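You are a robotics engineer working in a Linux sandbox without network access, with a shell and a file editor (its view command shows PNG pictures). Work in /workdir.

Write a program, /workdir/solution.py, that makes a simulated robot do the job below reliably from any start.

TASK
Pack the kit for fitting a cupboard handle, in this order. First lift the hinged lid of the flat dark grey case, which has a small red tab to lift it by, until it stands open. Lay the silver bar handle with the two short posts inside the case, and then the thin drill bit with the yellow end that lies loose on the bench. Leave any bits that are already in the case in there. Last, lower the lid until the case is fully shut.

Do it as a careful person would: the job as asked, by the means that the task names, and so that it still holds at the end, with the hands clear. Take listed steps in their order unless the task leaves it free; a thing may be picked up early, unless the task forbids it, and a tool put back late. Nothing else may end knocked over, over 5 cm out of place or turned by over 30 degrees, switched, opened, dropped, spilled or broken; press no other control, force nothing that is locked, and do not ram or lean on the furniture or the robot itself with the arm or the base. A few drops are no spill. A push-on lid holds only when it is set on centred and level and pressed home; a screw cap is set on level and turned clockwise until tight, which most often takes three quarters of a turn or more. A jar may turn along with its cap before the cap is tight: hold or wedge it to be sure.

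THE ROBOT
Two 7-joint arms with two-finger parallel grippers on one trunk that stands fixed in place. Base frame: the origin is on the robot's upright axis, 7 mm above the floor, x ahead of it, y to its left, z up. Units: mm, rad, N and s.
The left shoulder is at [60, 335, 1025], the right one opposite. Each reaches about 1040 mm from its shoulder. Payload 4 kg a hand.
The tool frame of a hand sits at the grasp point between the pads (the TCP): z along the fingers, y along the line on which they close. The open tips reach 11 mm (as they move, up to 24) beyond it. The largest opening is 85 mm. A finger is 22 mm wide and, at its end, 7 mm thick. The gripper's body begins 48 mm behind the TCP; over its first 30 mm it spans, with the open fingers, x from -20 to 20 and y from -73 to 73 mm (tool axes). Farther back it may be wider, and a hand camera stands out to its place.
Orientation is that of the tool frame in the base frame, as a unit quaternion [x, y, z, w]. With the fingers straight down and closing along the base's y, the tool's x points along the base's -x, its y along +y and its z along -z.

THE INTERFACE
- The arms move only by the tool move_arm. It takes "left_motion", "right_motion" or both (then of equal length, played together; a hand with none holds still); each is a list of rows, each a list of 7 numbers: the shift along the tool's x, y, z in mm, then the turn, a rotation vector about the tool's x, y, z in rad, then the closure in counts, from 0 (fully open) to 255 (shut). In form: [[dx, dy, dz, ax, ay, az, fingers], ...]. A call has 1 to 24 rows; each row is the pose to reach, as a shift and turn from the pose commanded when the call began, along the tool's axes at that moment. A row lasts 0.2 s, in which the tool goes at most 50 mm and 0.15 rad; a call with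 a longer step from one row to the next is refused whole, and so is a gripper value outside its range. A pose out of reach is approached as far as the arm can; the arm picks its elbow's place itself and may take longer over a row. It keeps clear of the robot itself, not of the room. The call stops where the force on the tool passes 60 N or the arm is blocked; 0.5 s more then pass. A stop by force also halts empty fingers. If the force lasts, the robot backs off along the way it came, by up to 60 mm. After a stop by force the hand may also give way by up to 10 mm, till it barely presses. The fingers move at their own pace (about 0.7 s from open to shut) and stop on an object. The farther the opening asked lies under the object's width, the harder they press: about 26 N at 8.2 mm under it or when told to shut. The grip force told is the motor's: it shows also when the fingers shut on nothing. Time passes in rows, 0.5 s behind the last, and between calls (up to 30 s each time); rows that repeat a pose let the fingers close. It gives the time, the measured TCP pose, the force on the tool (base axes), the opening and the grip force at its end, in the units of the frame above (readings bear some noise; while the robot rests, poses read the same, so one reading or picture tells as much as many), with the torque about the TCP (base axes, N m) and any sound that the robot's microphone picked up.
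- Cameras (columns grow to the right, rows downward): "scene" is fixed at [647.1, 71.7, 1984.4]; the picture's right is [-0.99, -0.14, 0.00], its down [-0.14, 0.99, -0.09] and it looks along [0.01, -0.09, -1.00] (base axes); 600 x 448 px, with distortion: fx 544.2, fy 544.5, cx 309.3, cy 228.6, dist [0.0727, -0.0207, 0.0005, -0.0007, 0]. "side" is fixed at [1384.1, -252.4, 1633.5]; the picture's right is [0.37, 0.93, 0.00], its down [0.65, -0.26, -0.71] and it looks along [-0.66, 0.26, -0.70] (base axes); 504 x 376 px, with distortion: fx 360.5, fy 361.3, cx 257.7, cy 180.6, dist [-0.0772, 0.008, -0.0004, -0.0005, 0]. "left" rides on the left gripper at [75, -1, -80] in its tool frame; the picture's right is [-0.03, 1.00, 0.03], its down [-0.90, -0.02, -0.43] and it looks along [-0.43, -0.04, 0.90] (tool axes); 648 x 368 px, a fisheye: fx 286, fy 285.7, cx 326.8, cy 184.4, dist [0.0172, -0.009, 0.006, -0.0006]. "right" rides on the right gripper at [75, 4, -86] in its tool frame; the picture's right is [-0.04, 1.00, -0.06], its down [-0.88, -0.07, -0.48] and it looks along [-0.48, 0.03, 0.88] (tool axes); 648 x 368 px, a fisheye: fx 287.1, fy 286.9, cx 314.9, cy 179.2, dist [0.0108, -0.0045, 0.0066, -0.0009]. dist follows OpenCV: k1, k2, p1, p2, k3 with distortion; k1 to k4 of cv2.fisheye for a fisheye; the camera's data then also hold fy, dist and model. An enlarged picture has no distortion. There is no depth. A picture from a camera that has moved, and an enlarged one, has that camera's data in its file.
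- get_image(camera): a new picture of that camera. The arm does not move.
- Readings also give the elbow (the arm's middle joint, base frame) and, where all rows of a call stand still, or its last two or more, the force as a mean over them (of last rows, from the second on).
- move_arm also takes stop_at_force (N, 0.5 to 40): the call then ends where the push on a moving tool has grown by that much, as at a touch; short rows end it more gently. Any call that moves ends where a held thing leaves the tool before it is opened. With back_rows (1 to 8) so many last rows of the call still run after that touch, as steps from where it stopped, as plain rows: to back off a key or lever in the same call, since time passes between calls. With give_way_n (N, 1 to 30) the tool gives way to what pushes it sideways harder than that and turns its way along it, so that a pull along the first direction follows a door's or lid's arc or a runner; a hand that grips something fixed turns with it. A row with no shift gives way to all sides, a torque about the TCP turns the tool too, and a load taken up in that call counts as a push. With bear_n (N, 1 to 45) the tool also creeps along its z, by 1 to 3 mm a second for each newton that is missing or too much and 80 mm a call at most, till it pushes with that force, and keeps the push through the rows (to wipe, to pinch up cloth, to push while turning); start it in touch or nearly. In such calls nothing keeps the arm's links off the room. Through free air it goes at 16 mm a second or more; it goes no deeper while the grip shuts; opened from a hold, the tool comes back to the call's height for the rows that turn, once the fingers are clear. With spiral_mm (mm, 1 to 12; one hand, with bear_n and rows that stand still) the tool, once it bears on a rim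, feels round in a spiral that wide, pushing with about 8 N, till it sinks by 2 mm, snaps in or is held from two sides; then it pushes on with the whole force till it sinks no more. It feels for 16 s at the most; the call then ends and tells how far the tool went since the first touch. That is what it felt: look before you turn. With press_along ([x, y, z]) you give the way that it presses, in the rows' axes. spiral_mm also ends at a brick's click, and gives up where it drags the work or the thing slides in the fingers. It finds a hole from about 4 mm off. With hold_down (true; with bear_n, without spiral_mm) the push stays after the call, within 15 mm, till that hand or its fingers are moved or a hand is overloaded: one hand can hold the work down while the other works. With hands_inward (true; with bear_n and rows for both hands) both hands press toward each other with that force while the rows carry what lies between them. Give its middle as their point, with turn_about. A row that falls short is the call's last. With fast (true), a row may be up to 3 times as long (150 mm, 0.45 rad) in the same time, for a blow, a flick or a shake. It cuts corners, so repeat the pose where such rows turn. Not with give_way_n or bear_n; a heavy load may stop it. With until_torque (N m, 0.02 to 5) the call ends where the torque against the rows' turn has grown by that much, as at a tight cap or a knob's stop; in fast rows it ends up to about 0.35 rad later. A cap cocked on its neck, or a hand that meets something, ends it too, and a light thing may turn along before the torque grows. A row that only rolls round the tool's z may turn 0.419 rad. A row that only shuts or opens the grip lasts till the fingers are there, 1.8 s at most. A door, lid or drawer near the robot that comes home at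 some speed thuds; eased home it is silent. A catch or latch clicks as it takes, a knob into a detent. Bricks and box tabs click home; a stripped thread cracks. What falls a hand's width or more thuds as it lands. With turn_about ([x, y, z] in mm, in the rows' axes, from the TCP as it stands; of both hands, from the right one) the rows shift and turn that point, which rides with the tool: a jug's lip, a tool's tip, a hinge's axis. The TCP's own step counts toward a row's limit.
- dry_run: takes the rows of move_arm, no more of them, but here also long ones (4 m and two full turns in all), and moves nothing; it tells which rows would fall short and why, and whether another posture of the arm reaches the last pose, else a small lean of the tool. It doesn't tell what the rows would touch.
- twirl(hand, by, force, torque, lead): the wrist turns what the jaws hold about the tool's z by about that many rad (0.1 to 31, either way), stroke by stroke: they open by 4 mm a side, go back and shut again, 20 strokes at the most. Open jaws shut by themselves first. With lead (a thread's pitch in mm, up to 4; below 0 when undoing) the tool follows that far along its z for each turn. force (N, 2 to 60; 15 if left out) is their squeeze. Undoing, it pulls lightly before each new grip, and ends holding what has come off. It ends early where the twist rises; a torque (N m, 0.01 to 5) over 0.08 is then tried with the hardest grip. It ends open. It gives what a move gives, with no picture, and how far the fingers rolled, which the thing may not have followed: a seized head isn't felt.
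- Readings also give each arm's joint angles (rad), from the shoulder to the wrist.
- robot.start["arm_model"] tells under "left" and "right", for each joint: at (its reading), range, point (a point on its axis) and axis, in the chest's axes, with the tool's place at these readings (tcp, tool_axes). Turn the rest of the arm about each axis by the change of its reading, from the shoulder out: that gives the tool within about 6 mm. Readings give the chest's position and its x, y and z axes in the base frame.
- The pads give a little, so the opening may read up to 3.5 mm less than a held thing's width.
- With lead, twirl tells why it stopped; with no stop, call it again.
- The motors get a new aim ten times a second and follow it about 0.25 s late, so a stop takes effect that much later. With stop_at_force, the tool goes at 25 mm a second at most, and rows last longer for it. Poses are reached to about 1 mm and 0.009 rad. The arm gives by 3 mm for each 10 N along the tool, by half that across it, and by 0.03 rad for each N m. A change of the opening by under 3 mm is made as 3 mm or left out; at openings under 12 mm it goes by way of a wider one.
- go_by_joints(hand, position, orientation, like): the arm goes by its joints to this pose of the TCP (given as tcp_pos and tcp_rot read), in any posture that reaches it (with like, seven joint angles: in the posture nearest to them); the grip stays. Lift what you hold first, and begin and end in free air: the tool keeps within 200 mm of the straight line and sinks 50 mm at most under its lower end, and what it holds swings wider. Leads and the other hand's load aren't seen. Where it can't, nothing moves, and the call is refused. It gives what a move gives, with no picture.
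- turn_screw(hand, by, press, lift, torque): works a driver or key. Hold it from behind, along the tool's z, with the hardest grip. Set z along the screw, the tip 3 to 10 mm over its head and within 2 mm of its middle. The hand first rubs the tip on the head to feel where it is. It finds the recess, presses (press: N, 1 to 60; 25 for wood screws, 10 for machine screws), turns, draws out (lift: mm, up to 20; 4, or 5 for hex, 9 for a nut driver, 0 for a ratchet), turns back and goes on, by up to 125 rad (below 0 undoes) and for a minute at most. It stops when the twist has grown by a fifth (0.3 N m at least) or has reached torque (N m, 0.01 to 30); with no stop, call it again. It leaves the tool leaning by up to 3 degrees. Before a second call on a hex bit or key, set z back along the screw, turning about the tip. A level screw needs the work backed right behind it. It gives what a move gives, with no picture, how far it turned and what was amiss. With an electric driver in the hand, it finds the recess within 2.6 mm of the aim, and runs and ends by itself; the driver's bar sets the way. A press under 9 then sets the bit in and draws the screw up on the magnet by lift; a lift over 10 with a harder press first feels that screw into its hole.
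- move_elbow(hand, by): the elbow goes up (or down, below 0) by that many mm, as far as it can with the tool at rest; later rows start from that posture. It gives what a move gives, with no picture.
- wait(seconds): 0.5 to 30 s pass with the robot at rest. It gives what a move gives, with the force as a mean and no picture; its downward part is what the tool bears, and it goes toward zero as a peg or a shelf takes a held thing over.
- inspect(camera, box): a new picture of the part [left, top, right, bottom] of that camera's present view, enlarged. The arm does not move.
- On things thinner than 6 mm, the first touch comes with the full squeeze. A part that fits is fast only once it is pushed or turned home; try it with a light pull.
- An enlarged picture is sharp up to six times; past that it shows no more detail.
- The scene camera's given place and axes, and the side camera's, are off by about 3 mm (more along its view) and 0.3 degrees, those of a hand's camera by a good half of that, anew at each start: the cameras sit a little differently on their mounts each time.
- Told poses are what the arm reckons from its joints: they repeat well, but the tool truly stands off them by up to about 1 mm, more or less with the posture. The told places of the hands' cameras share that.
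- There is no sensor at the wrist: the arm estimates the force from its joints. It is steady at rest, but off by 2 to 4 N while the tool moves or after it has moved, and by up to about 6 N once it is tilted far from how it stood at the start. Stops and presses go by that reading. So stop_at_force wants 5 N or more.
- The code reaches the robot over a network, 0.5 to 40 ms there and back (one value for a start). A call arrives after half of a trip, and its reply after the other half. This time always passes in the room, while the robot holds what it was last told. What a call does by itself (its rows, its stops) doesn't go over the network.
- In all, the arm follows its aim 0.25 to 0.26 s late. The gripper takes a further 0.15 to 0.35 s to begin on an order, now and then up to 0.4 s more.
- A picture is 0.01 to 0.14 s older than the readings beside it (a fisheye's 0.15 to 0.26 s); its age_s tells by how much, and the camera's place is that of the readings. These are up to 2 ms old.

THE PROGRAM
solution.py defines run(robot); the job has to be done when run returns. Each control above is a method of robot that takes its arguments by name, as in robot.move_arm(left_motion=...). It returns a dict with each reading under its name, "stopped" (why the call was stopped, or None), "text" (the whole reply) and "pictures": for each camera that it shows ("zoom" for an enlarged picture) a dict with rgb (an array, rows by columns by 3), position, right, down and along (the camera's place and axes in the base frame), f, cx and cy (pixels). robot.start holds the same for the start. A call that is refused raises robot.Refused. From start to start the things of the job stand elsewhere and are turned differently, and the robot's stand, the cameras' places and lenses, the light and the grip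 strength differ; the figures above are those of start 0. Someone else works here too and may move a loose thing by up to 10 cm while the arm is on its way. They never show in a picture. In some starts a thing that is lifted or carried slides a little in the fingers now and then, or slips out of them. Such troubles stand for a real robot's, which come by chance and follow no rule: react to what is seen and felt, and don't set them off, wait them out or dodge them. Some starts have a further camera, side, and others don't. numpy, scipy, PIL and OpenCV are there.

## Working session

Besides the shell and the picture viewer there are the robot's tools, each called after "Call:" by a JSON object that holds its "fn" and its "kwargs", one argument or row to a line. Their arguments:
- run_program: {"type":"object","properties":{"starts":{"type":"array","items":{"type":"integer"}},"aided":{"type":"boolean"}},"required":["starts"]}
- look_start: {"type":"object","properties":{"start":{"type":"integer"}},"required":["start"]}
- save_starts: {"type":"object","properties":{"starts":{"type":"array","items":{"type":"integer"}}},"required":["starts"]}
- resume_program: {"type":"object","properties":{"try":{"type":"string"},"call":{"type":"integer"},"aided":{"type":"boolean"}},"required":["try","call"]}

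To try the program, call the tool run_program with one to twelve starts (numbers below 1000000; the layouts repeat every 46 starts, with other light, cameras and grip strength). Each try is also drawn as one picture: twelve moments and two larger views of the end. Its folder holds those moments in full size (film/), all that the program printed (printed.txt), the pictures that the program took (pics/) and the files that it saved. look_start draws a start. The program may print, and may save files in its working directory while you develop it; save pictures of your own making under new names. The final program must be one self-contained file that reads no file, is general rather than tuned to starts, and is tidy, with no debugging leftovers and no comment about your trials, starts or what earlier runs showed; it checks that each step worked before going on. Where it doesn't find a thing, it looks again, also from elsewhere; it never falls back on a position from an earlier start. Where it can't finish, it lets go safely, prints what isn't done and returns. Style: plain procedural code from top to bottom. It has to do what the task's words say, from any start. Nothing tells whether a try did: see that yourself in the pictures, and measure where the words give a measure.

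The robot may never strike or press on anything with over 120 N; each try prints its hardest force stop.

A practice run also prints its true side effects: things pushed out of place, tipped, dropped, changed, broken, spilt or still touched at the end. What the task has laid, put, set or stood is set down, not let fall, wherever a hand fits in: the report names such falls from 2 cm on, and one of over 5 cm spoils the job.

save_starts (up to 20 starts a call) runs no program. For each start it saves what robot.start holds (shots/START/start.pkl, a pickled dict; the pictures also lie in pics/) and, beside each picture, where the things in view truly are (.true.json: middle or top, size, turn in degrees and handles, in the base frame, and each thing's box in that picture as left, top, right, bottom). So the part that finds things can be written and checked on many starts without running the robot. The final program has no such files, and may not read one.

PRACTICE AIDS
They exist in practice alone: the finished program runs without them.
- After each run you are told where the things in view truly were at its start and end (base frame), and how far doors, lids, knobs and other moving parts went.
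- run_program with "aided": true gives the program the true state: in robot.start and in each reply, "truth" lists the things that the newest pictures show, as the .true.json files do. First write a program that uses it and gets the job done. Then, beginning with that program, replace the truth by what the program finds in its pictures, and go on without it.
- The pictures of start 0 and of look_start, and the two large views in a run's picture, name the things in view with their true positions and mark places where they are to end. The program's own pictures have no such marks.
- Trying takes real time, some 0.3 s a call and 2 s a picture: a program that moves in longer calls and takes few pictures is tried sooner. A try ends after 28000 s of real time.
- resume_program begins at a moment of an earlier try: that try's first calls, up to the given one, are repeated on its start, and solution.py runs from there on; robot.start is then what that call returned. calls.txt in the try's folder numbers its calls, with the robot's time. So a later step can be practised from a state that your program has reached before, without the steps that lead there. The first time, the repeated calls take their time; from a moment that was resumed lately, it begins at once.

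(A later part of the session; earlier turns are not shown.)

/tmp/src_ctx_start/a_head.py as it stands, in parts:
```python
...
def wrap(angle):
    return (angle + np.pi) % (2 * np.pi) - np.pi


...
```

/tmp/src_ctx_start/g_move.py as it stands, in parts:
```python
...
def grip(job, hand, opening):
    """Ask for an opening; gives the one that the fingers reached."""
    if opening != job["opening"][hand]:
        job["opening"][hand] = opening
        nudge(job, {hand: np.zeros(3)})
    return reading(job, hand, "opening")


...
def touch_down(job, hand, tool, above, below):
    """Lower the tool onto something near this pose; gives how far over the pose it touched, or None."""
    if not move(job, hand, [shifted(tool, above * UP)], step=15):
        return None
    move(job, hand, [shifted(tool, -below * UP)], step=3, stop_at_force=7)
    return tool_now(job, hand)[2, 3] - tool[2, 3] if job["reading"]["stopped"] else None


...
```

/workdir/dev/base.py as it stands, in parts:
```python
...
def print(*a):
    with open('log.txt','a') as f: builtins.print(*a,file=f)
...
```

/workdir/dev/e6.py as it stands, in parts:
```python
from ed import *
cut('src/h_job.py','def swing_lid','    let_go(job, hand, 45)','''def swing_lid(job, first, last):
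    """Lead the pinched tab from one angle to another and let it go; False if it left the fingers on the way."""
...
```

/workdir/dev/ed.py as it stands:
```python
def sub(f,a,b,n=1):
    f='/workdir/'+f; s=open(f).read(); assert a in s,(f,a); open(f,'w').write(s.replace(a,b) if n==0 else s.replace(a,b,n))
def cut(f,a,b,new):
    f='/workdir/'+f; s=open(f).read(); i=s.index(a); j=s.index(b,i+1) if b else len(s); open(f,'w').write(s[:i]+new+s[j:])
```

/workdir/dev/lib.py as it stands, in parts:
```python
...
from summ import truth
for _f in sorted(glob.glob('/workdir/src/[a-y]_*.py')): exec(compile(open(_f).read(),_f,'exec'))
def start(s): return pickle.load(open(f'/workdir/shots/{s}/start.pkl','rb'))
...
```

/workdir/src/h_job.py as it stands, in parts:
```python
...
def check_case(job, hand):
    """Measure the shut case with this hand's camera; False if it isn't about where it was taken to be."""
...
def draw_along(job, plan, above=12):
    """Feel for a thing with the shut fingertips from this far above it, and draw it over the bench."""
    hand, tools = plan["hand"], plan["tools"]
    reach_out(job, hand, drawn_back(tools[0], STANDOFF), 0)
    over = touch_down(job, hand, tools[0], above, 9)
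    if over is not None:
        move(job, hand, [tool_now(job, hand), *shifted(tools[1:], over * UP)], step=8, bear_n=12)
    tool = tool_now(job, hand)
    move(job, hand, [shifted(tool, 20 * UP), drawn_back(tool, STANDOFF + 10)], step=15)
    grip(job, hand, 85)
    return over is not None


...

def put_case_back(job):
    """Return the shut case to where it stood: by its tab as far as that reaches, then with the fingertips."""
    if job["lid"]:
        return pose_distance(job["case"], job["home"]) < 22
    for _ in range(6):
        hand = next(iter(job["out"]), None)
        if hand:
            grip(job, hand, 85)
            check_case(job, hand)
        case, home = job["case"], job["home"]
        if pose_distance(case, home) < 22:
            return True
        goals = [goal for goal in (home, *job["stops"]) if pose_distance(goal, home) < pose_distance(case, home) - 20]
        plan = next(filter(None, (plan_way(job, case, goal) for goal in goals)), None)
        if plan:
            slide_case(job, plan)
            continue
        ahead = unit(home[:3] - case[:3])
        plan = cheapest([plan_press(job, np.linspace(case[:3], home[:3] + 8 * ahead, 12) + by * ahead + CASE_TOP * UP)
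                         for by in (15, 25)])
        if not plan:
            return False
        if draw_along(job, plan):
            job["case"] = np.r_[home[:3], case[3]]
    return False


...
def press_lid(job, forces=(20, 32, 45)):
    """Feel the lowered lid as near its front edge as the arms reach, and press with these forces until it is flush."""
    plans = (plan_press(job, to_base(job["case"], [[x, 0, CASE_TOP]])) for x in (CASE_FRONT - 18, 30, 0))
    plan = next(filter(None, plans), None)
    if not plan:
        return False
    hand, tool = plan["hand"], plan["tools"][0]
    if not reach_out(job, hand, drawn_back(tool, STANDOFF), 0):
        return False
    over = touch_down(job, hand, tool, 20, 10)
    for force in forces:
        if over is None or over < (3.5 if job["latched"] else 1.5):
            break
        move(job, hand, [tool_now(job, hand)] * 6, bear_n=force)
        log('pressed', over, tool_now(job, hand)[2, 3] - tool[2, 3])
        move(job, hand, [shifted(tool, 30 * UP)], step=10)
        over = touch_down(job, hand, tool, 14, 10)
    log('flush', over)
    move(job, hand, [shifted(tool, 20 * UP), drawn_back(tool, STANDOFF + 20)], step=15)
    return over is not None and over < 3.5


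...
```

```bash
cd /workdir/dev; python3 - <<'E'
from ed import *
cut('src/h_job.py', 'def put_case_back', '        goals = [goal for goal in (home', '''def case_is_home(job):
    off = job["case"] - job["home"]
    return np.linalg.norm(off[:2]) < 18 and abs(wrap(off[3])) < np.radians(15)


def put_case_back(job):
    """Return the shut case to where it stood: by its tab as far as that reaches, then with the fingertips."""
    if job["lid"]:
        return case_is_home(job)
    for _ in range(6):
        hand = next(iter(job["out"]), None)
        if hand:
            grip(job, hand, 85)
            check_case(job, hand)
        if case_is_home(job):
            return True
        case, home = job["case"], job["home"]
''')
E
cd ..; for s in 28 46; do grep -B9 "draw_along \[\] -> False" runs/050_start$s/log.txt | cut -c1-150 | head -24; echo; done
```

```text
  69 move r n1 t170 [ 837.2 -123.   954. ] F [-1.  -0.6  0.3] w 84.8 0.0 q [ 0.3  0.9 -0.   0.8  0.   0.9 -0. ]  
  PIC 14 right T case [578. 187. 855. -91.] lid 99.1 H [ 867.  -111.7  855.   -46. ] [855.0, 866.0] B [691.3 -59.5 855.   81. ]
see handle [(0.74, array([ 865.7, -109.5,  855.3,  313.8])), (0.27, array([853.8, -96.8, 855.3, 133.5]))]
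  71 go_b r n0 t173 [ 831.1 -121.6  954.5] F [ 0.1 -1.4 -0.2] w 85.2 0.0 q [ 0.3  0.9 -0.   0.8  0.   0.9 -0. ] {'dq': 0.01} 
  72 move r n1 t174 [ 831.3 -121.4  953.8] F [-0.2 -1.4 -0.3] w 0.0 23.6 q [ 0.3  0.9 -0.   0.8  0.   0.9 -0. ]  
  73 move r n4 t176 [ 866.  -112.   905.1] F [-1.2 -0.8  0.5] w 0.0 23.7 q [ 0.3  1.1 -0.   0.7  0.   0.9  0. ]  
  74 move r n7 t178 [ 866.1 -112.3  891.4] F [-0.8 -0.9  6.1] w 0.0 18.6 q [ 0.3  1.1 -0.   0.7  0.   0.8 -0. ] {'stop_at_force': 7} 
  75 move r n7 t180 [ 826.4 -122.8  955.2] F [-0.8 -1.7 -0.8] w 0.0 23.2 q [ 0.3  0.9 -0.   0.9  0.   0.8 -0. ]  
  76 move r n1 t181 [ 826.4 -122.8  954.9] F [-0.4 -1.3 -0.9] w 85.2 0.1 q [ 0.3  0.9 -0.   0.9  0.   0.8 -0. ]  
draw_along [] -> False case [578.9 188.3 855.3 -91.1] real 422
--
  PIC 20 scene T case [578. 187. 855. -91.] lid 99.1 H [864.7   9.6 855.  -48. ] [855.0, 866.0] B [691.3 -59.5 855.   81. ]
see fallen 0.20 0.87 [868.8  10.3 855.3 132.4] [-1.   4.9  0.  -0. ] [0. 0. 0.]
  105 go_b l n0 t250 [ 792.1   77.6 1094.6] F [-1.2  1.2 -0.1] w 85.2 0.1 q [-0.3  0.7 -0.   0.9  0.   0.9 -0. ] {'dq': 0.04} 
  106 go_b l n0 t251 [793.   76.8 978.6] F [-1.6  0.8  0.1] w 85.2 0.0 q [-0.3  0.8 -0.   0.9  0.   0.8 -0. ] {'dq': 0.03} 
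  107 move l n1 t253 [793.5  77.  978.1] F [-1.7  0.2  0.3] w 0.0 21.9 q [-0.3  0.8 -0.   0.9  0.   0.9 -0. ]  
  108 move l n4 t254 [826.4  65.2 929.6] F [-1.3  0.   1.7] w 0.0 22.2 q [-0.3  1.  -0.   0.8  0.   0.8 -0. ]  
  109 move l n8 t256 [826.3  66.4 907.7] F [-1.7  0.1  1.7] w 0.0 22.0 q [-0.3  1.  -0.   0.8  0.   0.8 -0. ] {'stop_at_force': 7} 
  110 move l n7 t258 [788.2  79.4 977.4] F [-0.3 -0.3  0.5] w 0.0 22.3 q [-0.3  0.8 -0.   1.   0.   0.8 -0. ]  
  111 move l n1 t260 [788.1  79.4 978.2] F [-0.2 -0.2  0.5] w 85.2 0.1 q [-0.3  0.8 -0.   1.   0.   0.8 -0. ]  
draw_along [] -> False case [578.9 188.3 855.3 -91.1] real 565
--
  119 go_b l n0 t286 [829.8  28.4 950. ] F [-1.4  0.4 -0.3] w 85.2 0.1 q [-0.4  0.9 -0.   0.8  0.   0.7 -0. ] {'dq': 0.01} 
  PIC 24 left T case [578. 187. 855. -91.] lid 99.1 H [864.7   9.6 855.  -48. ] [855.0, 866.0] B [691.3 -59.5 855.   81. ]

  67 move r n1 t149 [ 924.3 -253.9  933.9] F [ 1.7 -0.4  2.6] w 84.8 0.0 q [ 0.1  1.  -0.   0.8  0.   0.6 -0. ]  
  PIC 13 right T case [588.  53. 843. -93.] lid 99.9 H [ 980.3 -240.6  843.    44. ] [843.0, 855.0] B [ 751.6 -279.7  843.    76. ]
see handle [(0.92, array([ 981.2, -240.1,  842.7,   44.1])), (0.2, array([ 930.7, -297.3,  842.7,  235.2]))]
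  69 go_b r n0 t151 [ 931.9 -245.4  932.8] F [0.4 0.1 0.5] w 84.8 0.1 q [ 0.1  1.1 -0.   0.7 -0.   0.7  0. ] {'dq': 0.01} 
  70 move r n1 t153 [ 932.2 -245.4  933.7] F [ 0.5 -0.1  1.1] w 0.0 23.5 q [ 0.1  1.1 -0.   0.7 -0.   0.7  0. ]  
  71 move r n5 t154 [ 976.8 -241.6  892.6] F [-0.5  1.2  1.3] w 0.0 23.0 q [ 0.1  1.3 -0.   0.3  0.   0.9  0. ]  
  72 move r n8 t157 [ 977.9 -241.6  880. ] F [-1.1  0.3  7.3] w 0.0 23.7 q [ 0.1  1.3 -0.   0.3  0.   0.8 -0. ] {'stop_at_force': 7} 
  73 move r n7 t159 [ 926.3 -246.7  932.3] F [1.2 0.8 0.7] w 0.0 23.3 q [ 0.1  1.  -0.   0.7  0.   0.7 -0. ]  
  74 move r n1 t160 [ 926.2 -246.5  932.6] F [0.8 0.5 2. ] w 85.3 0.0 q [ 0.1  1.  -0.   0.7  0.   0.7 -0. ]  
draw_along [] -> False case [585.1  55.6 842.7 -92.7] real 373
--
  75 go_b r n0 t163 [ 924.7 -248.8  929.6] F [1.1 0.5 1.1] w 85.3 0.1 q [ 0.1  1.   0.   0.9  0.   0.5 -0. ] {'dq': 0.01} 
  PIC 14 right T case [588.  53. 843. -93.] lid 99.9 H [ 980.3 -240.6  843.    44. ] [843.0, 855.0] B [ 751.6 -279.7  843.    76. ]
see handle [(0.94, array([ 980.6, -239.7,  842.7,   44. ])), (0.29, array([ 964.8, -181.7,  842.7,  348.3]))]
  77 go_b r n0 t165 [ 923.5 -247.6  929.4] F [ 0.5 -0.7  1.4] w 85.3 0.1 q [ 0.1  1.   0.   0.9  0.   0.4 -0. ] {'dq': 0.01} 
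  78 move r n1 t167 [ 923.5 -247.7  929.4] F [ 0.5 -0.7  1.3] w 0.0 25.0 q [ 0.1  1.   0.   0.9  0.   0.4 -0. ]  
  79 move r n5 t168 [ 972.6 -243.2  890.5] F [1.6 0.5 1.3] w 0.0 25.2 q [ 0.1  1.2  0.   0.6  0.   0.6 -0. ]  
  80 move r n7 t170 [ 974.1 -242.9  879.5] F [-0.2  0.4  8.1] w 0.0 24.0 q [ 0.1  1.2 -0.   0.6  0.   0.5 -0. ] {'stop_at_force': 7} 
  81 move r n7 t172 [ 916.8 -248.2  928. ] F [ 2.2 -1.4  0.3] w 0.0 24.8 q [ 0.1  1.  -0.   1.  -0.   0.4 -0. ]  
  82 move r n1 t174 [ 916.8 -248.1  927.8] F [ 1.5 -0.4  1.3] w 85.3 0.1 q [ 0.1  1.  -0.   1.  -0.   0.4 -0. ]  
draw_along [] -> False case [585.1  55.6 842.7 -92.7] real 397
```

```bash
cd /workdir/dev; python3 - <<'E'
from ed import *
sub('src/h_job.py','touch_down(job, hand, tools[0], above, 9)','touch_down(job, hand, tools[0], above, 14)')
sub('src/h_job.py','touch_down(job, hand, tool, 20, 10)','touch_down(job, hand, tool, 20, 14)')
sub('src/h_job.py','touch_down(job, hand, tool, 14, 10)','touch_down(job, hand, tool, 14, 14)')
E
cd ..; cat src/b_see.py src/c_map.py src/d_things.py
```

```text
# ---------------------------------------------------------------- seeing

def project(picture, points):
    d = points - np.asarray(picture["position"])
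    x, y, z = d @ picture["right"], d @ picture["down"], d @ picture["along"]
    k = list(picture.get("dist", [])) + [0.0] * 5
    if picture.get("model") == "fisheye":
        r = np.hypot(x, y) + 1e-9
        t = np.minimum(np.arctan2(r, z), 1.5)
        gain = t * (1 + k[0] * t**2 + k[1] * t**4 + k[2] * t**6 + k[3] * t**8) / r
        a, b = x * gain, y * gain
    else:
        z = np.maximum(z, 0.75 * np.hypot(x, y) + 1e-6)
        x, y = x / z, y / z
        rr = x * x + y * y
        gain = 1 + k[0] * rr + k[1] * rr**2 + k[4] * rr**3
        a = x * gain + 2 * k[2] * x * y + k[3] * (rr + 2 * x * x)
        b = y * gain + 2 * k[3] * x * y + k[2] * (rr + 2 * y * y)
    return np.stack([picture["cx"] + picture["f"] * a, picture["cy"] + picture.get("fy", picture["f"]) * b], -1)


def sample(picture, layer, points):
    """The values of a one-channel image at the places where these points show; NaN outside."""
    uv = project(picture, points)
    return ndimage.map_coordinates(layer, [uv[..., 1], uv[..., 0]], order=1, cval=np.nan)


def redness(rgb):
    return (rgb[..., 0] - 2 * rgb[..., 1] + rgb[..., 2]) / (rgb.mean(-1) + 30)


def box_outline(low, high, counts):
    """Points round a box that spans these x and y, with their outward directions; counts for -x, +x, -y, +y."""
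    points, outward = [], []
    for side, count in enumerate(counts):
        axis, end = divmod(side, 2)
        for t in (np.arange(count) + 1) / (count + 1):
            share = np.where(np.arange(2) == axis, end, t)
            points.append(np.r_[low + share * np.subtract(high, low), 0])
            outward.append(np.eye(3)[axis] * (2 * end - 1))
    return np.array(points), np.array(outward)


def outline_contrast(picture, layer, poses, low, high, counts, angle, width):
    """For each pose, how much higher a layer is inside the outline of a box than outside; the box turns with the lid."""
    points, outward = box_outline(low[:2], high[:2], counts)
    eye = lid_point(to_own(poses, picture["position"]), -angle)[:, None]
    at_root = (points[:, 0] == CASE_FRONT) & (abs(points[:, 1]) < TAB_WIDTH * 0.8)
    wall_shows = (((eye - points) * outward).sum(-1) > 0) & ~at_root
    edge = points + np.where(wall_shows == (eye[..., 2] > high[2]), low[2], high[2])[..., None] * UP
    inner, outer = (sample(picture, layer, to_base(poses[:, None], lid_point(edge + by * outward, angle)))
                    for by in (-width, width))
    return np.tanh(np.nan_to_num(inner - outer))[:, ~at_root | (low[2] > 0)].mean(1)


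def case_contrast(picture, poses, lid, width):
    """For each pose, how well dark lies inside the case's outline and red inside the tab's (each up to 1)."""
    per_mm = picture["f"] / np.linalg.norm(poses[0, :3] - picture["position"])
    width = max(width, 1.2 / per_mm)
    rgb = cv2.GaussianBlur(picture["rgb"].astype(np.float32), (0, 0), 0.5 * width * per_mm)
    dark, red = (rgb[..., 2] - 2 * rgb[..., 0]) / 130, redness(rgb) / 0.45
    body = ([-CASE_FRONT, -CASE_END, 0], [CASE_FRONT, CASE_END, CASE_RIM if lid else CASE_TOP])
    tab = outline_contrast(picture, red, poses, *TAB_BOX, (7, 7, 7, 7), lid, width)
    if lid:
        edge_on = np.sort(lid_point(TAB_BOX, np.pi / 2), 0)
        tab = np.maximum(tab, outline_contrast(picture, red, poses, *edge_on, (7, 7, 2, 2), lid - np.pi / 2, width))
    return np.array([outline_contrast(picture, dark, poses, *body, (0 if lid else 12, 20, 8, 8), 0.0, width), tab])


def fit_case(pictures, pose, lid, widths, free_height=False):
    """Slide the outline to its best match, from coarse to fine; an open lid's tab doesn't count."""
    random = np.random.default_rng(0)
    ray = pose[:3] - pictures[0]["position"]
    for width in widths:
        for spread in (width, 0.5 * width, 0.25 * width):
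            shifts = random.normal(size=(120, 4)) * spread * [1, 1, 0, 0.008]
            shifts[:, :3] += random.normal(size=(120, 1)) * spread * 2 * free_height * ray / ray[2]
            poses = pose + np.vstack([np.zeros(4), shifts, -shifts])
            score = sum([1, lid == 0] @ case_contrast(p, poses, lid, width) for p in pictures)
            pose = poses[np.argsort(-score)[:6]].mean(0)
    return pose


def case_match(picture, pose, lid=0.0):
    """How well the case's body and its tab show at this pose."""
    return case_contrast(picture, pose[None], lid, 5)[:, 0]


def measure_lid(picture, pose):
    """The angle of the raised lid at which its tab shows best."""
    return max(np.radians(np.arange(70, 103)), key=lambda angle: case_contrast(picture, pose[None], angle, 4)[1, 0])


def search_case(picture, heights, yaws, lid):
    """Try every red patch as the tab of a lid at about this angle; gives (match, pose, lid angle) for those that fit."""
    red = redness(cv2.GaussianBlur(picture["rgb"].astype(np.float32), (0, 0), 1))
    tab = lid_point(TAB_BOX.mean(0), lid)
    spots = combinations(np.arange(1300, 100, -4), np.arange(-1200, 1200, 4), [np.median(heights) + tab[2]])
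    level = np.nan_to_num(sample(picture, red, spots)).reshape(300, 600)
    level = ndimage.gaussian_filter(level, 2.5) - ndimage.gaussian_filter(level, 9)
    peaks = np.flatnonzero((level == ndimage.maximum_filter(level, 15)) & (level > 0.05))
    camera = np.asarray(picture["position"])
    found = []
    for peak in peaks[np.argsort(-level.flat[peaks])][:6]:
        poses = combinations([0], [0], heights, yaws)
        ray = spots[peak] - camera
        tabs = camera + ray * (poses[:, 2:3] + tab[2] - camera[2]) / ray[2]
        poses[:, :2] = (tabs - to_base(poses, tab))[:, :2]
        score = case_contrast(picture, poses, lid, 9)
        if score[0].max() > 0.2:
            pose = fit_case([picture], poses[score.sum(0).argmax()], lid, (8, 4), len(heights) > 1)
            angle = lid and measure_lid(picture, pose)
            found.append((case_match(picture, pose, angle).min(), pose, angle))
    return [entry for entry in found if entry[0] > 0.3]

CELL, MAP_CORNER, MAP_SHAPE = 5.0, np.array([0.0, -1300.0]), (280, 520)


def map_points(height):
    cells = np.stack(np.indices(MAP_SHAPE), -1) * CELL + MAP_CORNER
    return np.dstack([cells, np.full(MAP_SHAPE, height)])


def read_map(layer, points):
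    cell = np.clip(np.rint((points[..., :2] - MAP_CORNER) / CELL).astype(int), 0, np.subtract(MAP_SHAPE, 1))
    return layer[cell[..., 0], cell[..., 1]]


def box_distance(points, low, high):
    gap = np.maximum(np.subtract(low, points), np.subtract(points, high))
    return np.linalg.norm(np.maximum(gap, 0), axis=-1) + np.minimum(gap.max(-1), 0)


def off_case(case, points):
    return box_distance(to_own(case, points)[..., :2], [-CASE_FRONT, -CASE_END], [CASE_FRONT, CASE_END])


def top_view(picture, points):
    uv = project(picture, points).astype(np.float32)
    return cv2.remap(picture["rgb"], uv, None, cv2.INTER_LINEAR)


def bare_bench(pictures, case):
    """Two maps on which the cameras agree: the bench top, and its part that bears nothing but the case."""
    points = map_points(case[2])
    away = off_case(case, points)
    strange, edge, count = np.zeros((3,) + MAP_SHAPE)
    for picture in pictures:
        rgb = cv2.GaussianBlur(top_view(picture, points).astype(np.float32), (0, 0), 0.8) + 10
        tone = np.log(np.dstack([rgb.sum(-1), rgb[..., 0] / rgb[..., 1], rgb[..., 0] / rgb[..., 2]]))
        tone /= [0.2, 0.07, 0.17]
        ring = tone[(away > 30) & (away < 220) & (rgb.sum(-1) > 250)]
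        if len(ring) < 300:
            continue
        wood = np.median(ring[ring[:, 0] >= np.percentile(ring[:, 0], 25)], 0)
        grain = np.cov(ring[np.linalg.norm(ring - wood, axis=1) < 1.3].T)
        lit = ndimage.binary_erosion(tone[..., 0] > wood[0] - 5.5, iterations=4)
        tone = (tone - wood) @ np.linalg.cholesky(np.linalg.inv(np.eye(3) + 12 * grain))
        ray = picture["position"] - points
        shows = lit & (np.minimum(away, off_case(case, points + ray * CASE_TOP / ray[..., 2:])) > 24)
        strange += shows * np.minimum(np.linalg.norm(tone, axis=-1), 2.2)
        edge += shows * np.minimum(np.linalg.norm(np.dstack(np.gradient(tone, axis=(0, 1))), axis=-1), 0.5)
        count += shows
    parts, _ = ndimage.label(ndimage.binary_opening((strange < count) & (edge < 0.24 * count), np.ones((4, 4))))
    bare = parts == np.bincount(parts[(parts > 0) & (away < 200)]).argmax()
    top = np.zeros(MAP_SHAPE, np.uint8)
    cv2.fillConvexPoly(top, cv2.convexHull(np.argwhere(bare)[:, ::-1].astype(np.int32)), 1)
    at_tab = np.linalg.norm(points - to_base(case, [CASE_FRONT, 0, 0]), axis=-1) < 60
    at_case = at_tab | (away < np.where(count > 0, 28, 80))
    covered = ndimage.binary_opening((strange >= 1.3 * count) & ~at_case, np.ones((3, 3)))
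    return top > 0, (top > 0) & ~covered



# The handle's own x runs along its bar, with the posts toward +y; the bit's runs from its head along its shank.
KIT = ("handle", "bit")
BAR, POSTS = [([-85, -6], [0, 6]), ([0, -6], [85, 6])], [([-71, 6], [-61, 32]), ([61, 6], [71, 32])]
THINGS = {
    "handle": {"width": 12.0, "grip range": 45.0, "least area": 600, "body": "bar", "boxes": BAR + POSTS},
    "bar": {"width": 12.0, "boxes": BAR},
    "bit": {"width": 16.0, "grip range": 0.0, "least area": 120, "body": "bit",
            "boxes": [([-17, -8], [17, 8]), ([17, -2.5], [60, 2.5]), ([60, -2.5], [103, 2.5])]},
}
FINE_CELL = 2.0
LEAST_MATCH = 0.6


def off_parts(name, points):
    return np.array([box_distance(points[..., :2], low, high) for low, high in THINGS[name]["boxes"]])


def footprint(name):
    """Points that cover a thing, whether it is a little smaller or larger than drawn."""
    points = combinations(np.arange(-110, 111, 5), np.arange(-35, 36, 7), [0])
    return points[np.min([off_parts(name, points / size) for size in (0.9, 1, 1.1)], (0, 1)) < 0.5]


def grip_point(case, name, pose):
    """Where a thing is taken, in its own frame: off its middle and higher up if it may lean on a wall of the case."""
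    along = np.unique(footprint(name)[:, 0])
    on_rim = along[abs(off_case(case, to_base(pose, np.outer(along, [1, 0, 0]))) + 4) < 11]
    if not len(on_rim):
        return np.zeros(3)
    rim = min(on_rim, key=abs)
    foot = along[0] if rim > 0 else along[-1]
    x = np.clip(rim, -THINGS[name]["grip range"], THINGS[name]["grip range"])
    jaws = off_case(case, to_base(pose, combinations([x - 13, x + 13], [-24, 24], [0])))
    over_wall = jaws.min() < 0 < jaws.max() or on_rim[0] < 0 < on_rim[-1]
    return np.array([x, 0, CASE_RIM * (1 if over_wall else (x - foot) / (rim - foot))])


def kit_distance(job, but=None):
    """A map of the distance to the things that are still to be packed."""
    distances = [off_parts(name, to_own(pose, map_points(0))).min(0) for name, pose in job["kit"].items() if name != but]
    return np.min([np.full(MAP_SHAPE, 1000.0), *distances], 0).clip(0)


def standing_out(pictures, frame, half_size):
    """Fine maps round a pose in the first picture: how much each cell stands out, how yellow and how light it is.

    To stand out, a cell has to differ from its wider surroundings and from any further, earlier pictures.
    """
    x, y = (np.arange(-half, half + 1, FINE_CELL / 2) for half in half_size)
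    points = to_base(frame, combinations(x, y, [0])).reshape(len(x), -1, 3)
    view, *earlier = (cv2.GaussianBlur(top_view(picture, points), (0, 0), 0.7)[::2, ::2].copy() for picture in pictures)
    near, *backdrops = (np.log(layer + np.float32(25)) for layer in (view, cv2.medianBlur(view, 25), *earlier))
    red, green, blue = np.moveaxis(near - backdrops, -1, 0)
    difference = np.linalg.norm([green / 0.3, (red - green) / 0.14, (red - blue) / 0.3], axis=0).min(0)
    yellow = np.minimum((green - 0.7 * red - 0.3 * blue)[0], (near[..., 0] - near[..., 2]) / 2)
    return np.tanh(ndimage.grey_closing(difference, 2)**2), yellow, (near - sum(backdrops[1:]))[..., 0]


def thing_pattern(name):
    """Points on and round a thing, with weights for each part and each end: on it, beside it, one flank less the other."""
    points = combinations(np.arange(-126, 127, FINE_CELL), np.arange(-24, 49, FINE_CELL), [0])
    away = off_parts(name, points)
    weights = []
    for (low, high), off in zip(THINGS[name]["boxes"], away):
        across = np.subtract(high, low).argmin()
        flanks = (off == away.min(0)) & (off > 3) & (off < 12)
        side = np.sign(points[:, across] - (low[across] + high[across]) / 2)
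        weights.append([off < 0, flanks, flanks & (side > 0), flanks & (side < 0)])
    for end in (-1, 1):
        on_axis = (abs(points[:, 1]) < 3) & (end * points[:, 0] > 0)
        beyond = on_axis & (away.min(0) > 3) & (away.min(0) < 20)
        weights.append([on_axis & (away.min(0) < 0), beyond, beyond, beyond])
    used = np.any(weights, (0, 1))
    inside, outside, left, right = (np.array(weights)[..., used] / np.sum(weights, -1, keepdims=True)).swapaxes(0, 1)
    return points[used], inside, outside, left - right


def likely_places(shows, name):
    """Maps of how well a thing's pattern fits at each cell, and of the yaw at which it does."""
    points, inside, outside, _ = thing_pattern(name)
    best, best_yaw = np.zeros((2,) + shows.shape)
    for yaw in np.radians(np.arange(0, 360, 4)):
        kernel = np.zeros((145, 145), np.float32)
        for size in (0.93, 1, 1.07):
            cells = np.rint(apply(spin(2, yaw), points * size) / FINE_CELL).astype(int) + 72
            np.add.at(kernel, (cells[:, 0], cells[:, 1]), (inside - 1.5 * outside).mean(0))
        score = cv2.filter2D(shows, -1, cv2.GaussianBlur(kernel, (0, 0), 0.6))
        best, best_yaw = np.maximum(score, best), np.where(score > best, yaw, best_yaw)
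    return best, best_yaw


def fit_thing(layers, name, pose):
    """Slide and stretch a thing's pattern over the fine maps to where it fits best; gives the match and the pose."""
    points, inside, outside, sides = thing_pattern(name)
    random = np.random.default_rng(0)
    guess = np.r_[pose, 1]
    for spread in (4, 3, 2, 1, 0.5, 0):
        changes = random.normal(size=(150, 5)) * spread * [1.5, 0.5, 0, 0.008, 0.015]
        tries = guess + np.column_stack([apply(spin(2, pose[3]), changes[:, :3]), changes[:, 3:]])
        tries[:, 4] = tries[:, 4].clip(0.88, 1.15)
        spots = np.moveaxis(to_base(tries[:, None], points * tries[:, None, 4:])[..., :2], -1, 0) / FINE_CELL
        contrast = ndimage.map_coordinates(layers[0], spots, order=1) @ (inside - outside).T
        guess = tries[np.argsort(-contrast.sum(1))[:4]].mean(0)
    yellow, light = (ndimage.map_coordinates(layer, spots[:, 0], order=1) for layer in layers[1:])
    contrast = contrast[0] - np.maximum(abs(sides @ light) - 0.25, 0)
    match = (contrast.mean() + contrast.min()) / 2
    if name == "bit":
        match -= 3 * max(0.1 - np.percentile(yellow[off_parts(name, points)[0] < 6], 95), 0)
    return match, guess[:4]


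def match_thing(job, pictures, name, near, radius, shape=None):
    """The likeliest poses of a thing, or of this part of it, within a radius of a point, each with its match.

    Once the thing has been found, the places of the other things count against a match.
    """
    shape, half = shape or name, FINE_CELL * (radius // FINE_CELL) + 130
    corner = np.r_[near[:3] - [half, half, 0], 0]
    layers = standing_out(pictures, np.r_[near[:3] + THINGS[shape]["width"] / 2 * UP, 0], (half, half))
    score, yaws = likely_places(layers[0], shape)
    peaks = score == ndimage.maximum_filter(score, 9)
    poses = np.column_stack([np.argwhere(peaks) * FINE_CELL, 0 * yaws[peaks], yaws[peaks]])[np.argsort(-score[peaks])]
    wanted = (np.linalg.norm(poses[:, :2] - half, axis=1) < radius) & (read_map(job["to edge"], poses + corner) > 0)
    taken = (np.minimum(job["to clutter"], kit_distance(job, but=name)) <= CELL) & (name in job["kit"])
    found = []
    for guess in poses[wanted][:4 + radius // 60]:
        match, pose = fit_thing(layers, shape, guess)
        found.append((match - 0.3 * read_map(taken, to_base(pose + corner, footprint(shape))).mean(), pose + corner))
    return sorted(found, key=lambda entry: -entry[0])


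def case_contents(picture, case):
    """A fine map of the case's floor, from 0 where it is bare to 1 where something lies."""
    shows = standing_out([picture], case + [0, 0, CASE_FLOOR + 8, 0], CASE_INSIDE)[0]
    cells = np.dstack([*np.indices(shows.shape) * FINE_CELL - CASE_INSIDE[:, None, None], np.full(shows.shape, CASE_FLOOR + 8)])
    ray = to_own(case, picture["position"]) - cells
    for height in (CASE_FLOOR, CASE_RIM):
        crossing = cells + ray * (height - cells[..., 2:]) / ray[..., 2:]
        shows = shows * (abs(crossing[..., :2]) < CASE_INSIDE - 6).all(-1)
    return ndimage.gaussian_filter(ndimage.grey_closing(shows, 5), 0.7)


def lies_outside(case, name, pose):
    return np.percentile(off_case(case, to_base(pose, footprint(name))), 25) > 0
```

```bash
cd /workdir; cat > dev/final.py <<'E'
import glob,re,ast
parts=[re.sub(r'(?m)^ *log\(.*\n','',open(f).read()).strip('\n') for f in sorted(glob.glob('/workdir/src/[a-y]_*.py'))]
s='\n\n\n'.join(parts)+'\n'; ast.parse(s); open('/workdir/solution.py','w').write(s)
print(s.count('\n'),'lines')
for i,l in enumerate(s.split('\n')):
    if len(l)>120: print(i+1,len(l),l.strip())
t=ast.parse(s); names=[n.name for n in t.body if isinstance(n,ast.FunctionDef)]+[x.id for n in t.body if isinstance(n,ast.Assign) for x in ast.walk(n.targets[0]) if isinstance(x,ast.Name)]
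print('unused',[n for n in names if len(re.findall(r'\b'+n+r'\b',s))<2])
E
python3 dev/final.py; python3 -m pyflakes solution.py 2>&1 | head; grep -o 'job\["[a-z ]*"\]' solution.py | sort | uniq -c | tr '\n' ' '
```

```text
1601 lines
109 121 """For each pose, how much higher a layer is inside the outline of a box than outside; the box turns with the lid."""
159 121 """Try every red patch as the tab of a lid at about this angle; gives (match, pose, lid angle) for those that fit."""
278 121 distances = [off_parts(name, to_own(pose, map_points(0))).min(0) for name, pose in job["kit"].items() if name != but]
298 123 """Points on and round a thing, with weights for each part and each end: on it, beside it, one flank less the other."""
373 128 cells = np.dstack([*np.indices(shows.shape) * FINE_CELL - CASE_INSIDE[:, None, None], np.full(shows.shape, CASE_FLOOR + 8)])
463 121 levers = [((point - SHOULDER[hand]) * ahead).sum(-1) for point in (*arm_places(hand, posture)[:2], tool[..., :3, 3])]
606 121 plans.append({"cost": pinch_cost[0, i] + pair_cost.min() + arc_cost.min(), "hand": hand, "pinch": pinches[i],
705 126 cases = here + combinations(np.arange(-480, 481, 24), np.arange(-600, 601, 24), [0], np.radians(np.arange(-180, 180, 12)))
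754 122 strokes = [to_base(pose, np.linspace([x, y / 8, top], [x, y, top], 6)) for x, y in combinations([-63, 63], [-38, 38])]
779 122 fingers = combinations([-12, 0, 12], np.outer([-1, 1], THINGS[name]["width"] / 2 + np.array([3, 7, 11])).ravel(), [0])
1042 123 """Look where the case stands and how far its lid is open, with one camera after the other, the arms out of the way."""
1083 121 for match, pose in match_thing(job, [picture], name, near, radius) if lies_outside(job["case"], name, pose)]
1600 122 print(f"Not done: {'; '.join(undone)}." if undone else "The handle and the bit are in the case, and the lid is shut.")
unused ['run']
python3.13: No module named pyflakes
     62 job["case"]       2 job["catch force"]       5 job["contents"]       4 job["fixed cameras"]       2 job["home"]      26 job["kit"]       5 job["latched"]      25 job["lid"]       8 job["lifting"]       5 job["opening"]       5 job["out"]       4 job["reading"]       4 job["rest"]       2 job["robot"]       4 job["sector"]       2 job["stops"]       7 job["to clutter"]       7 job["to edge"]       4 job["to kit"] 
```

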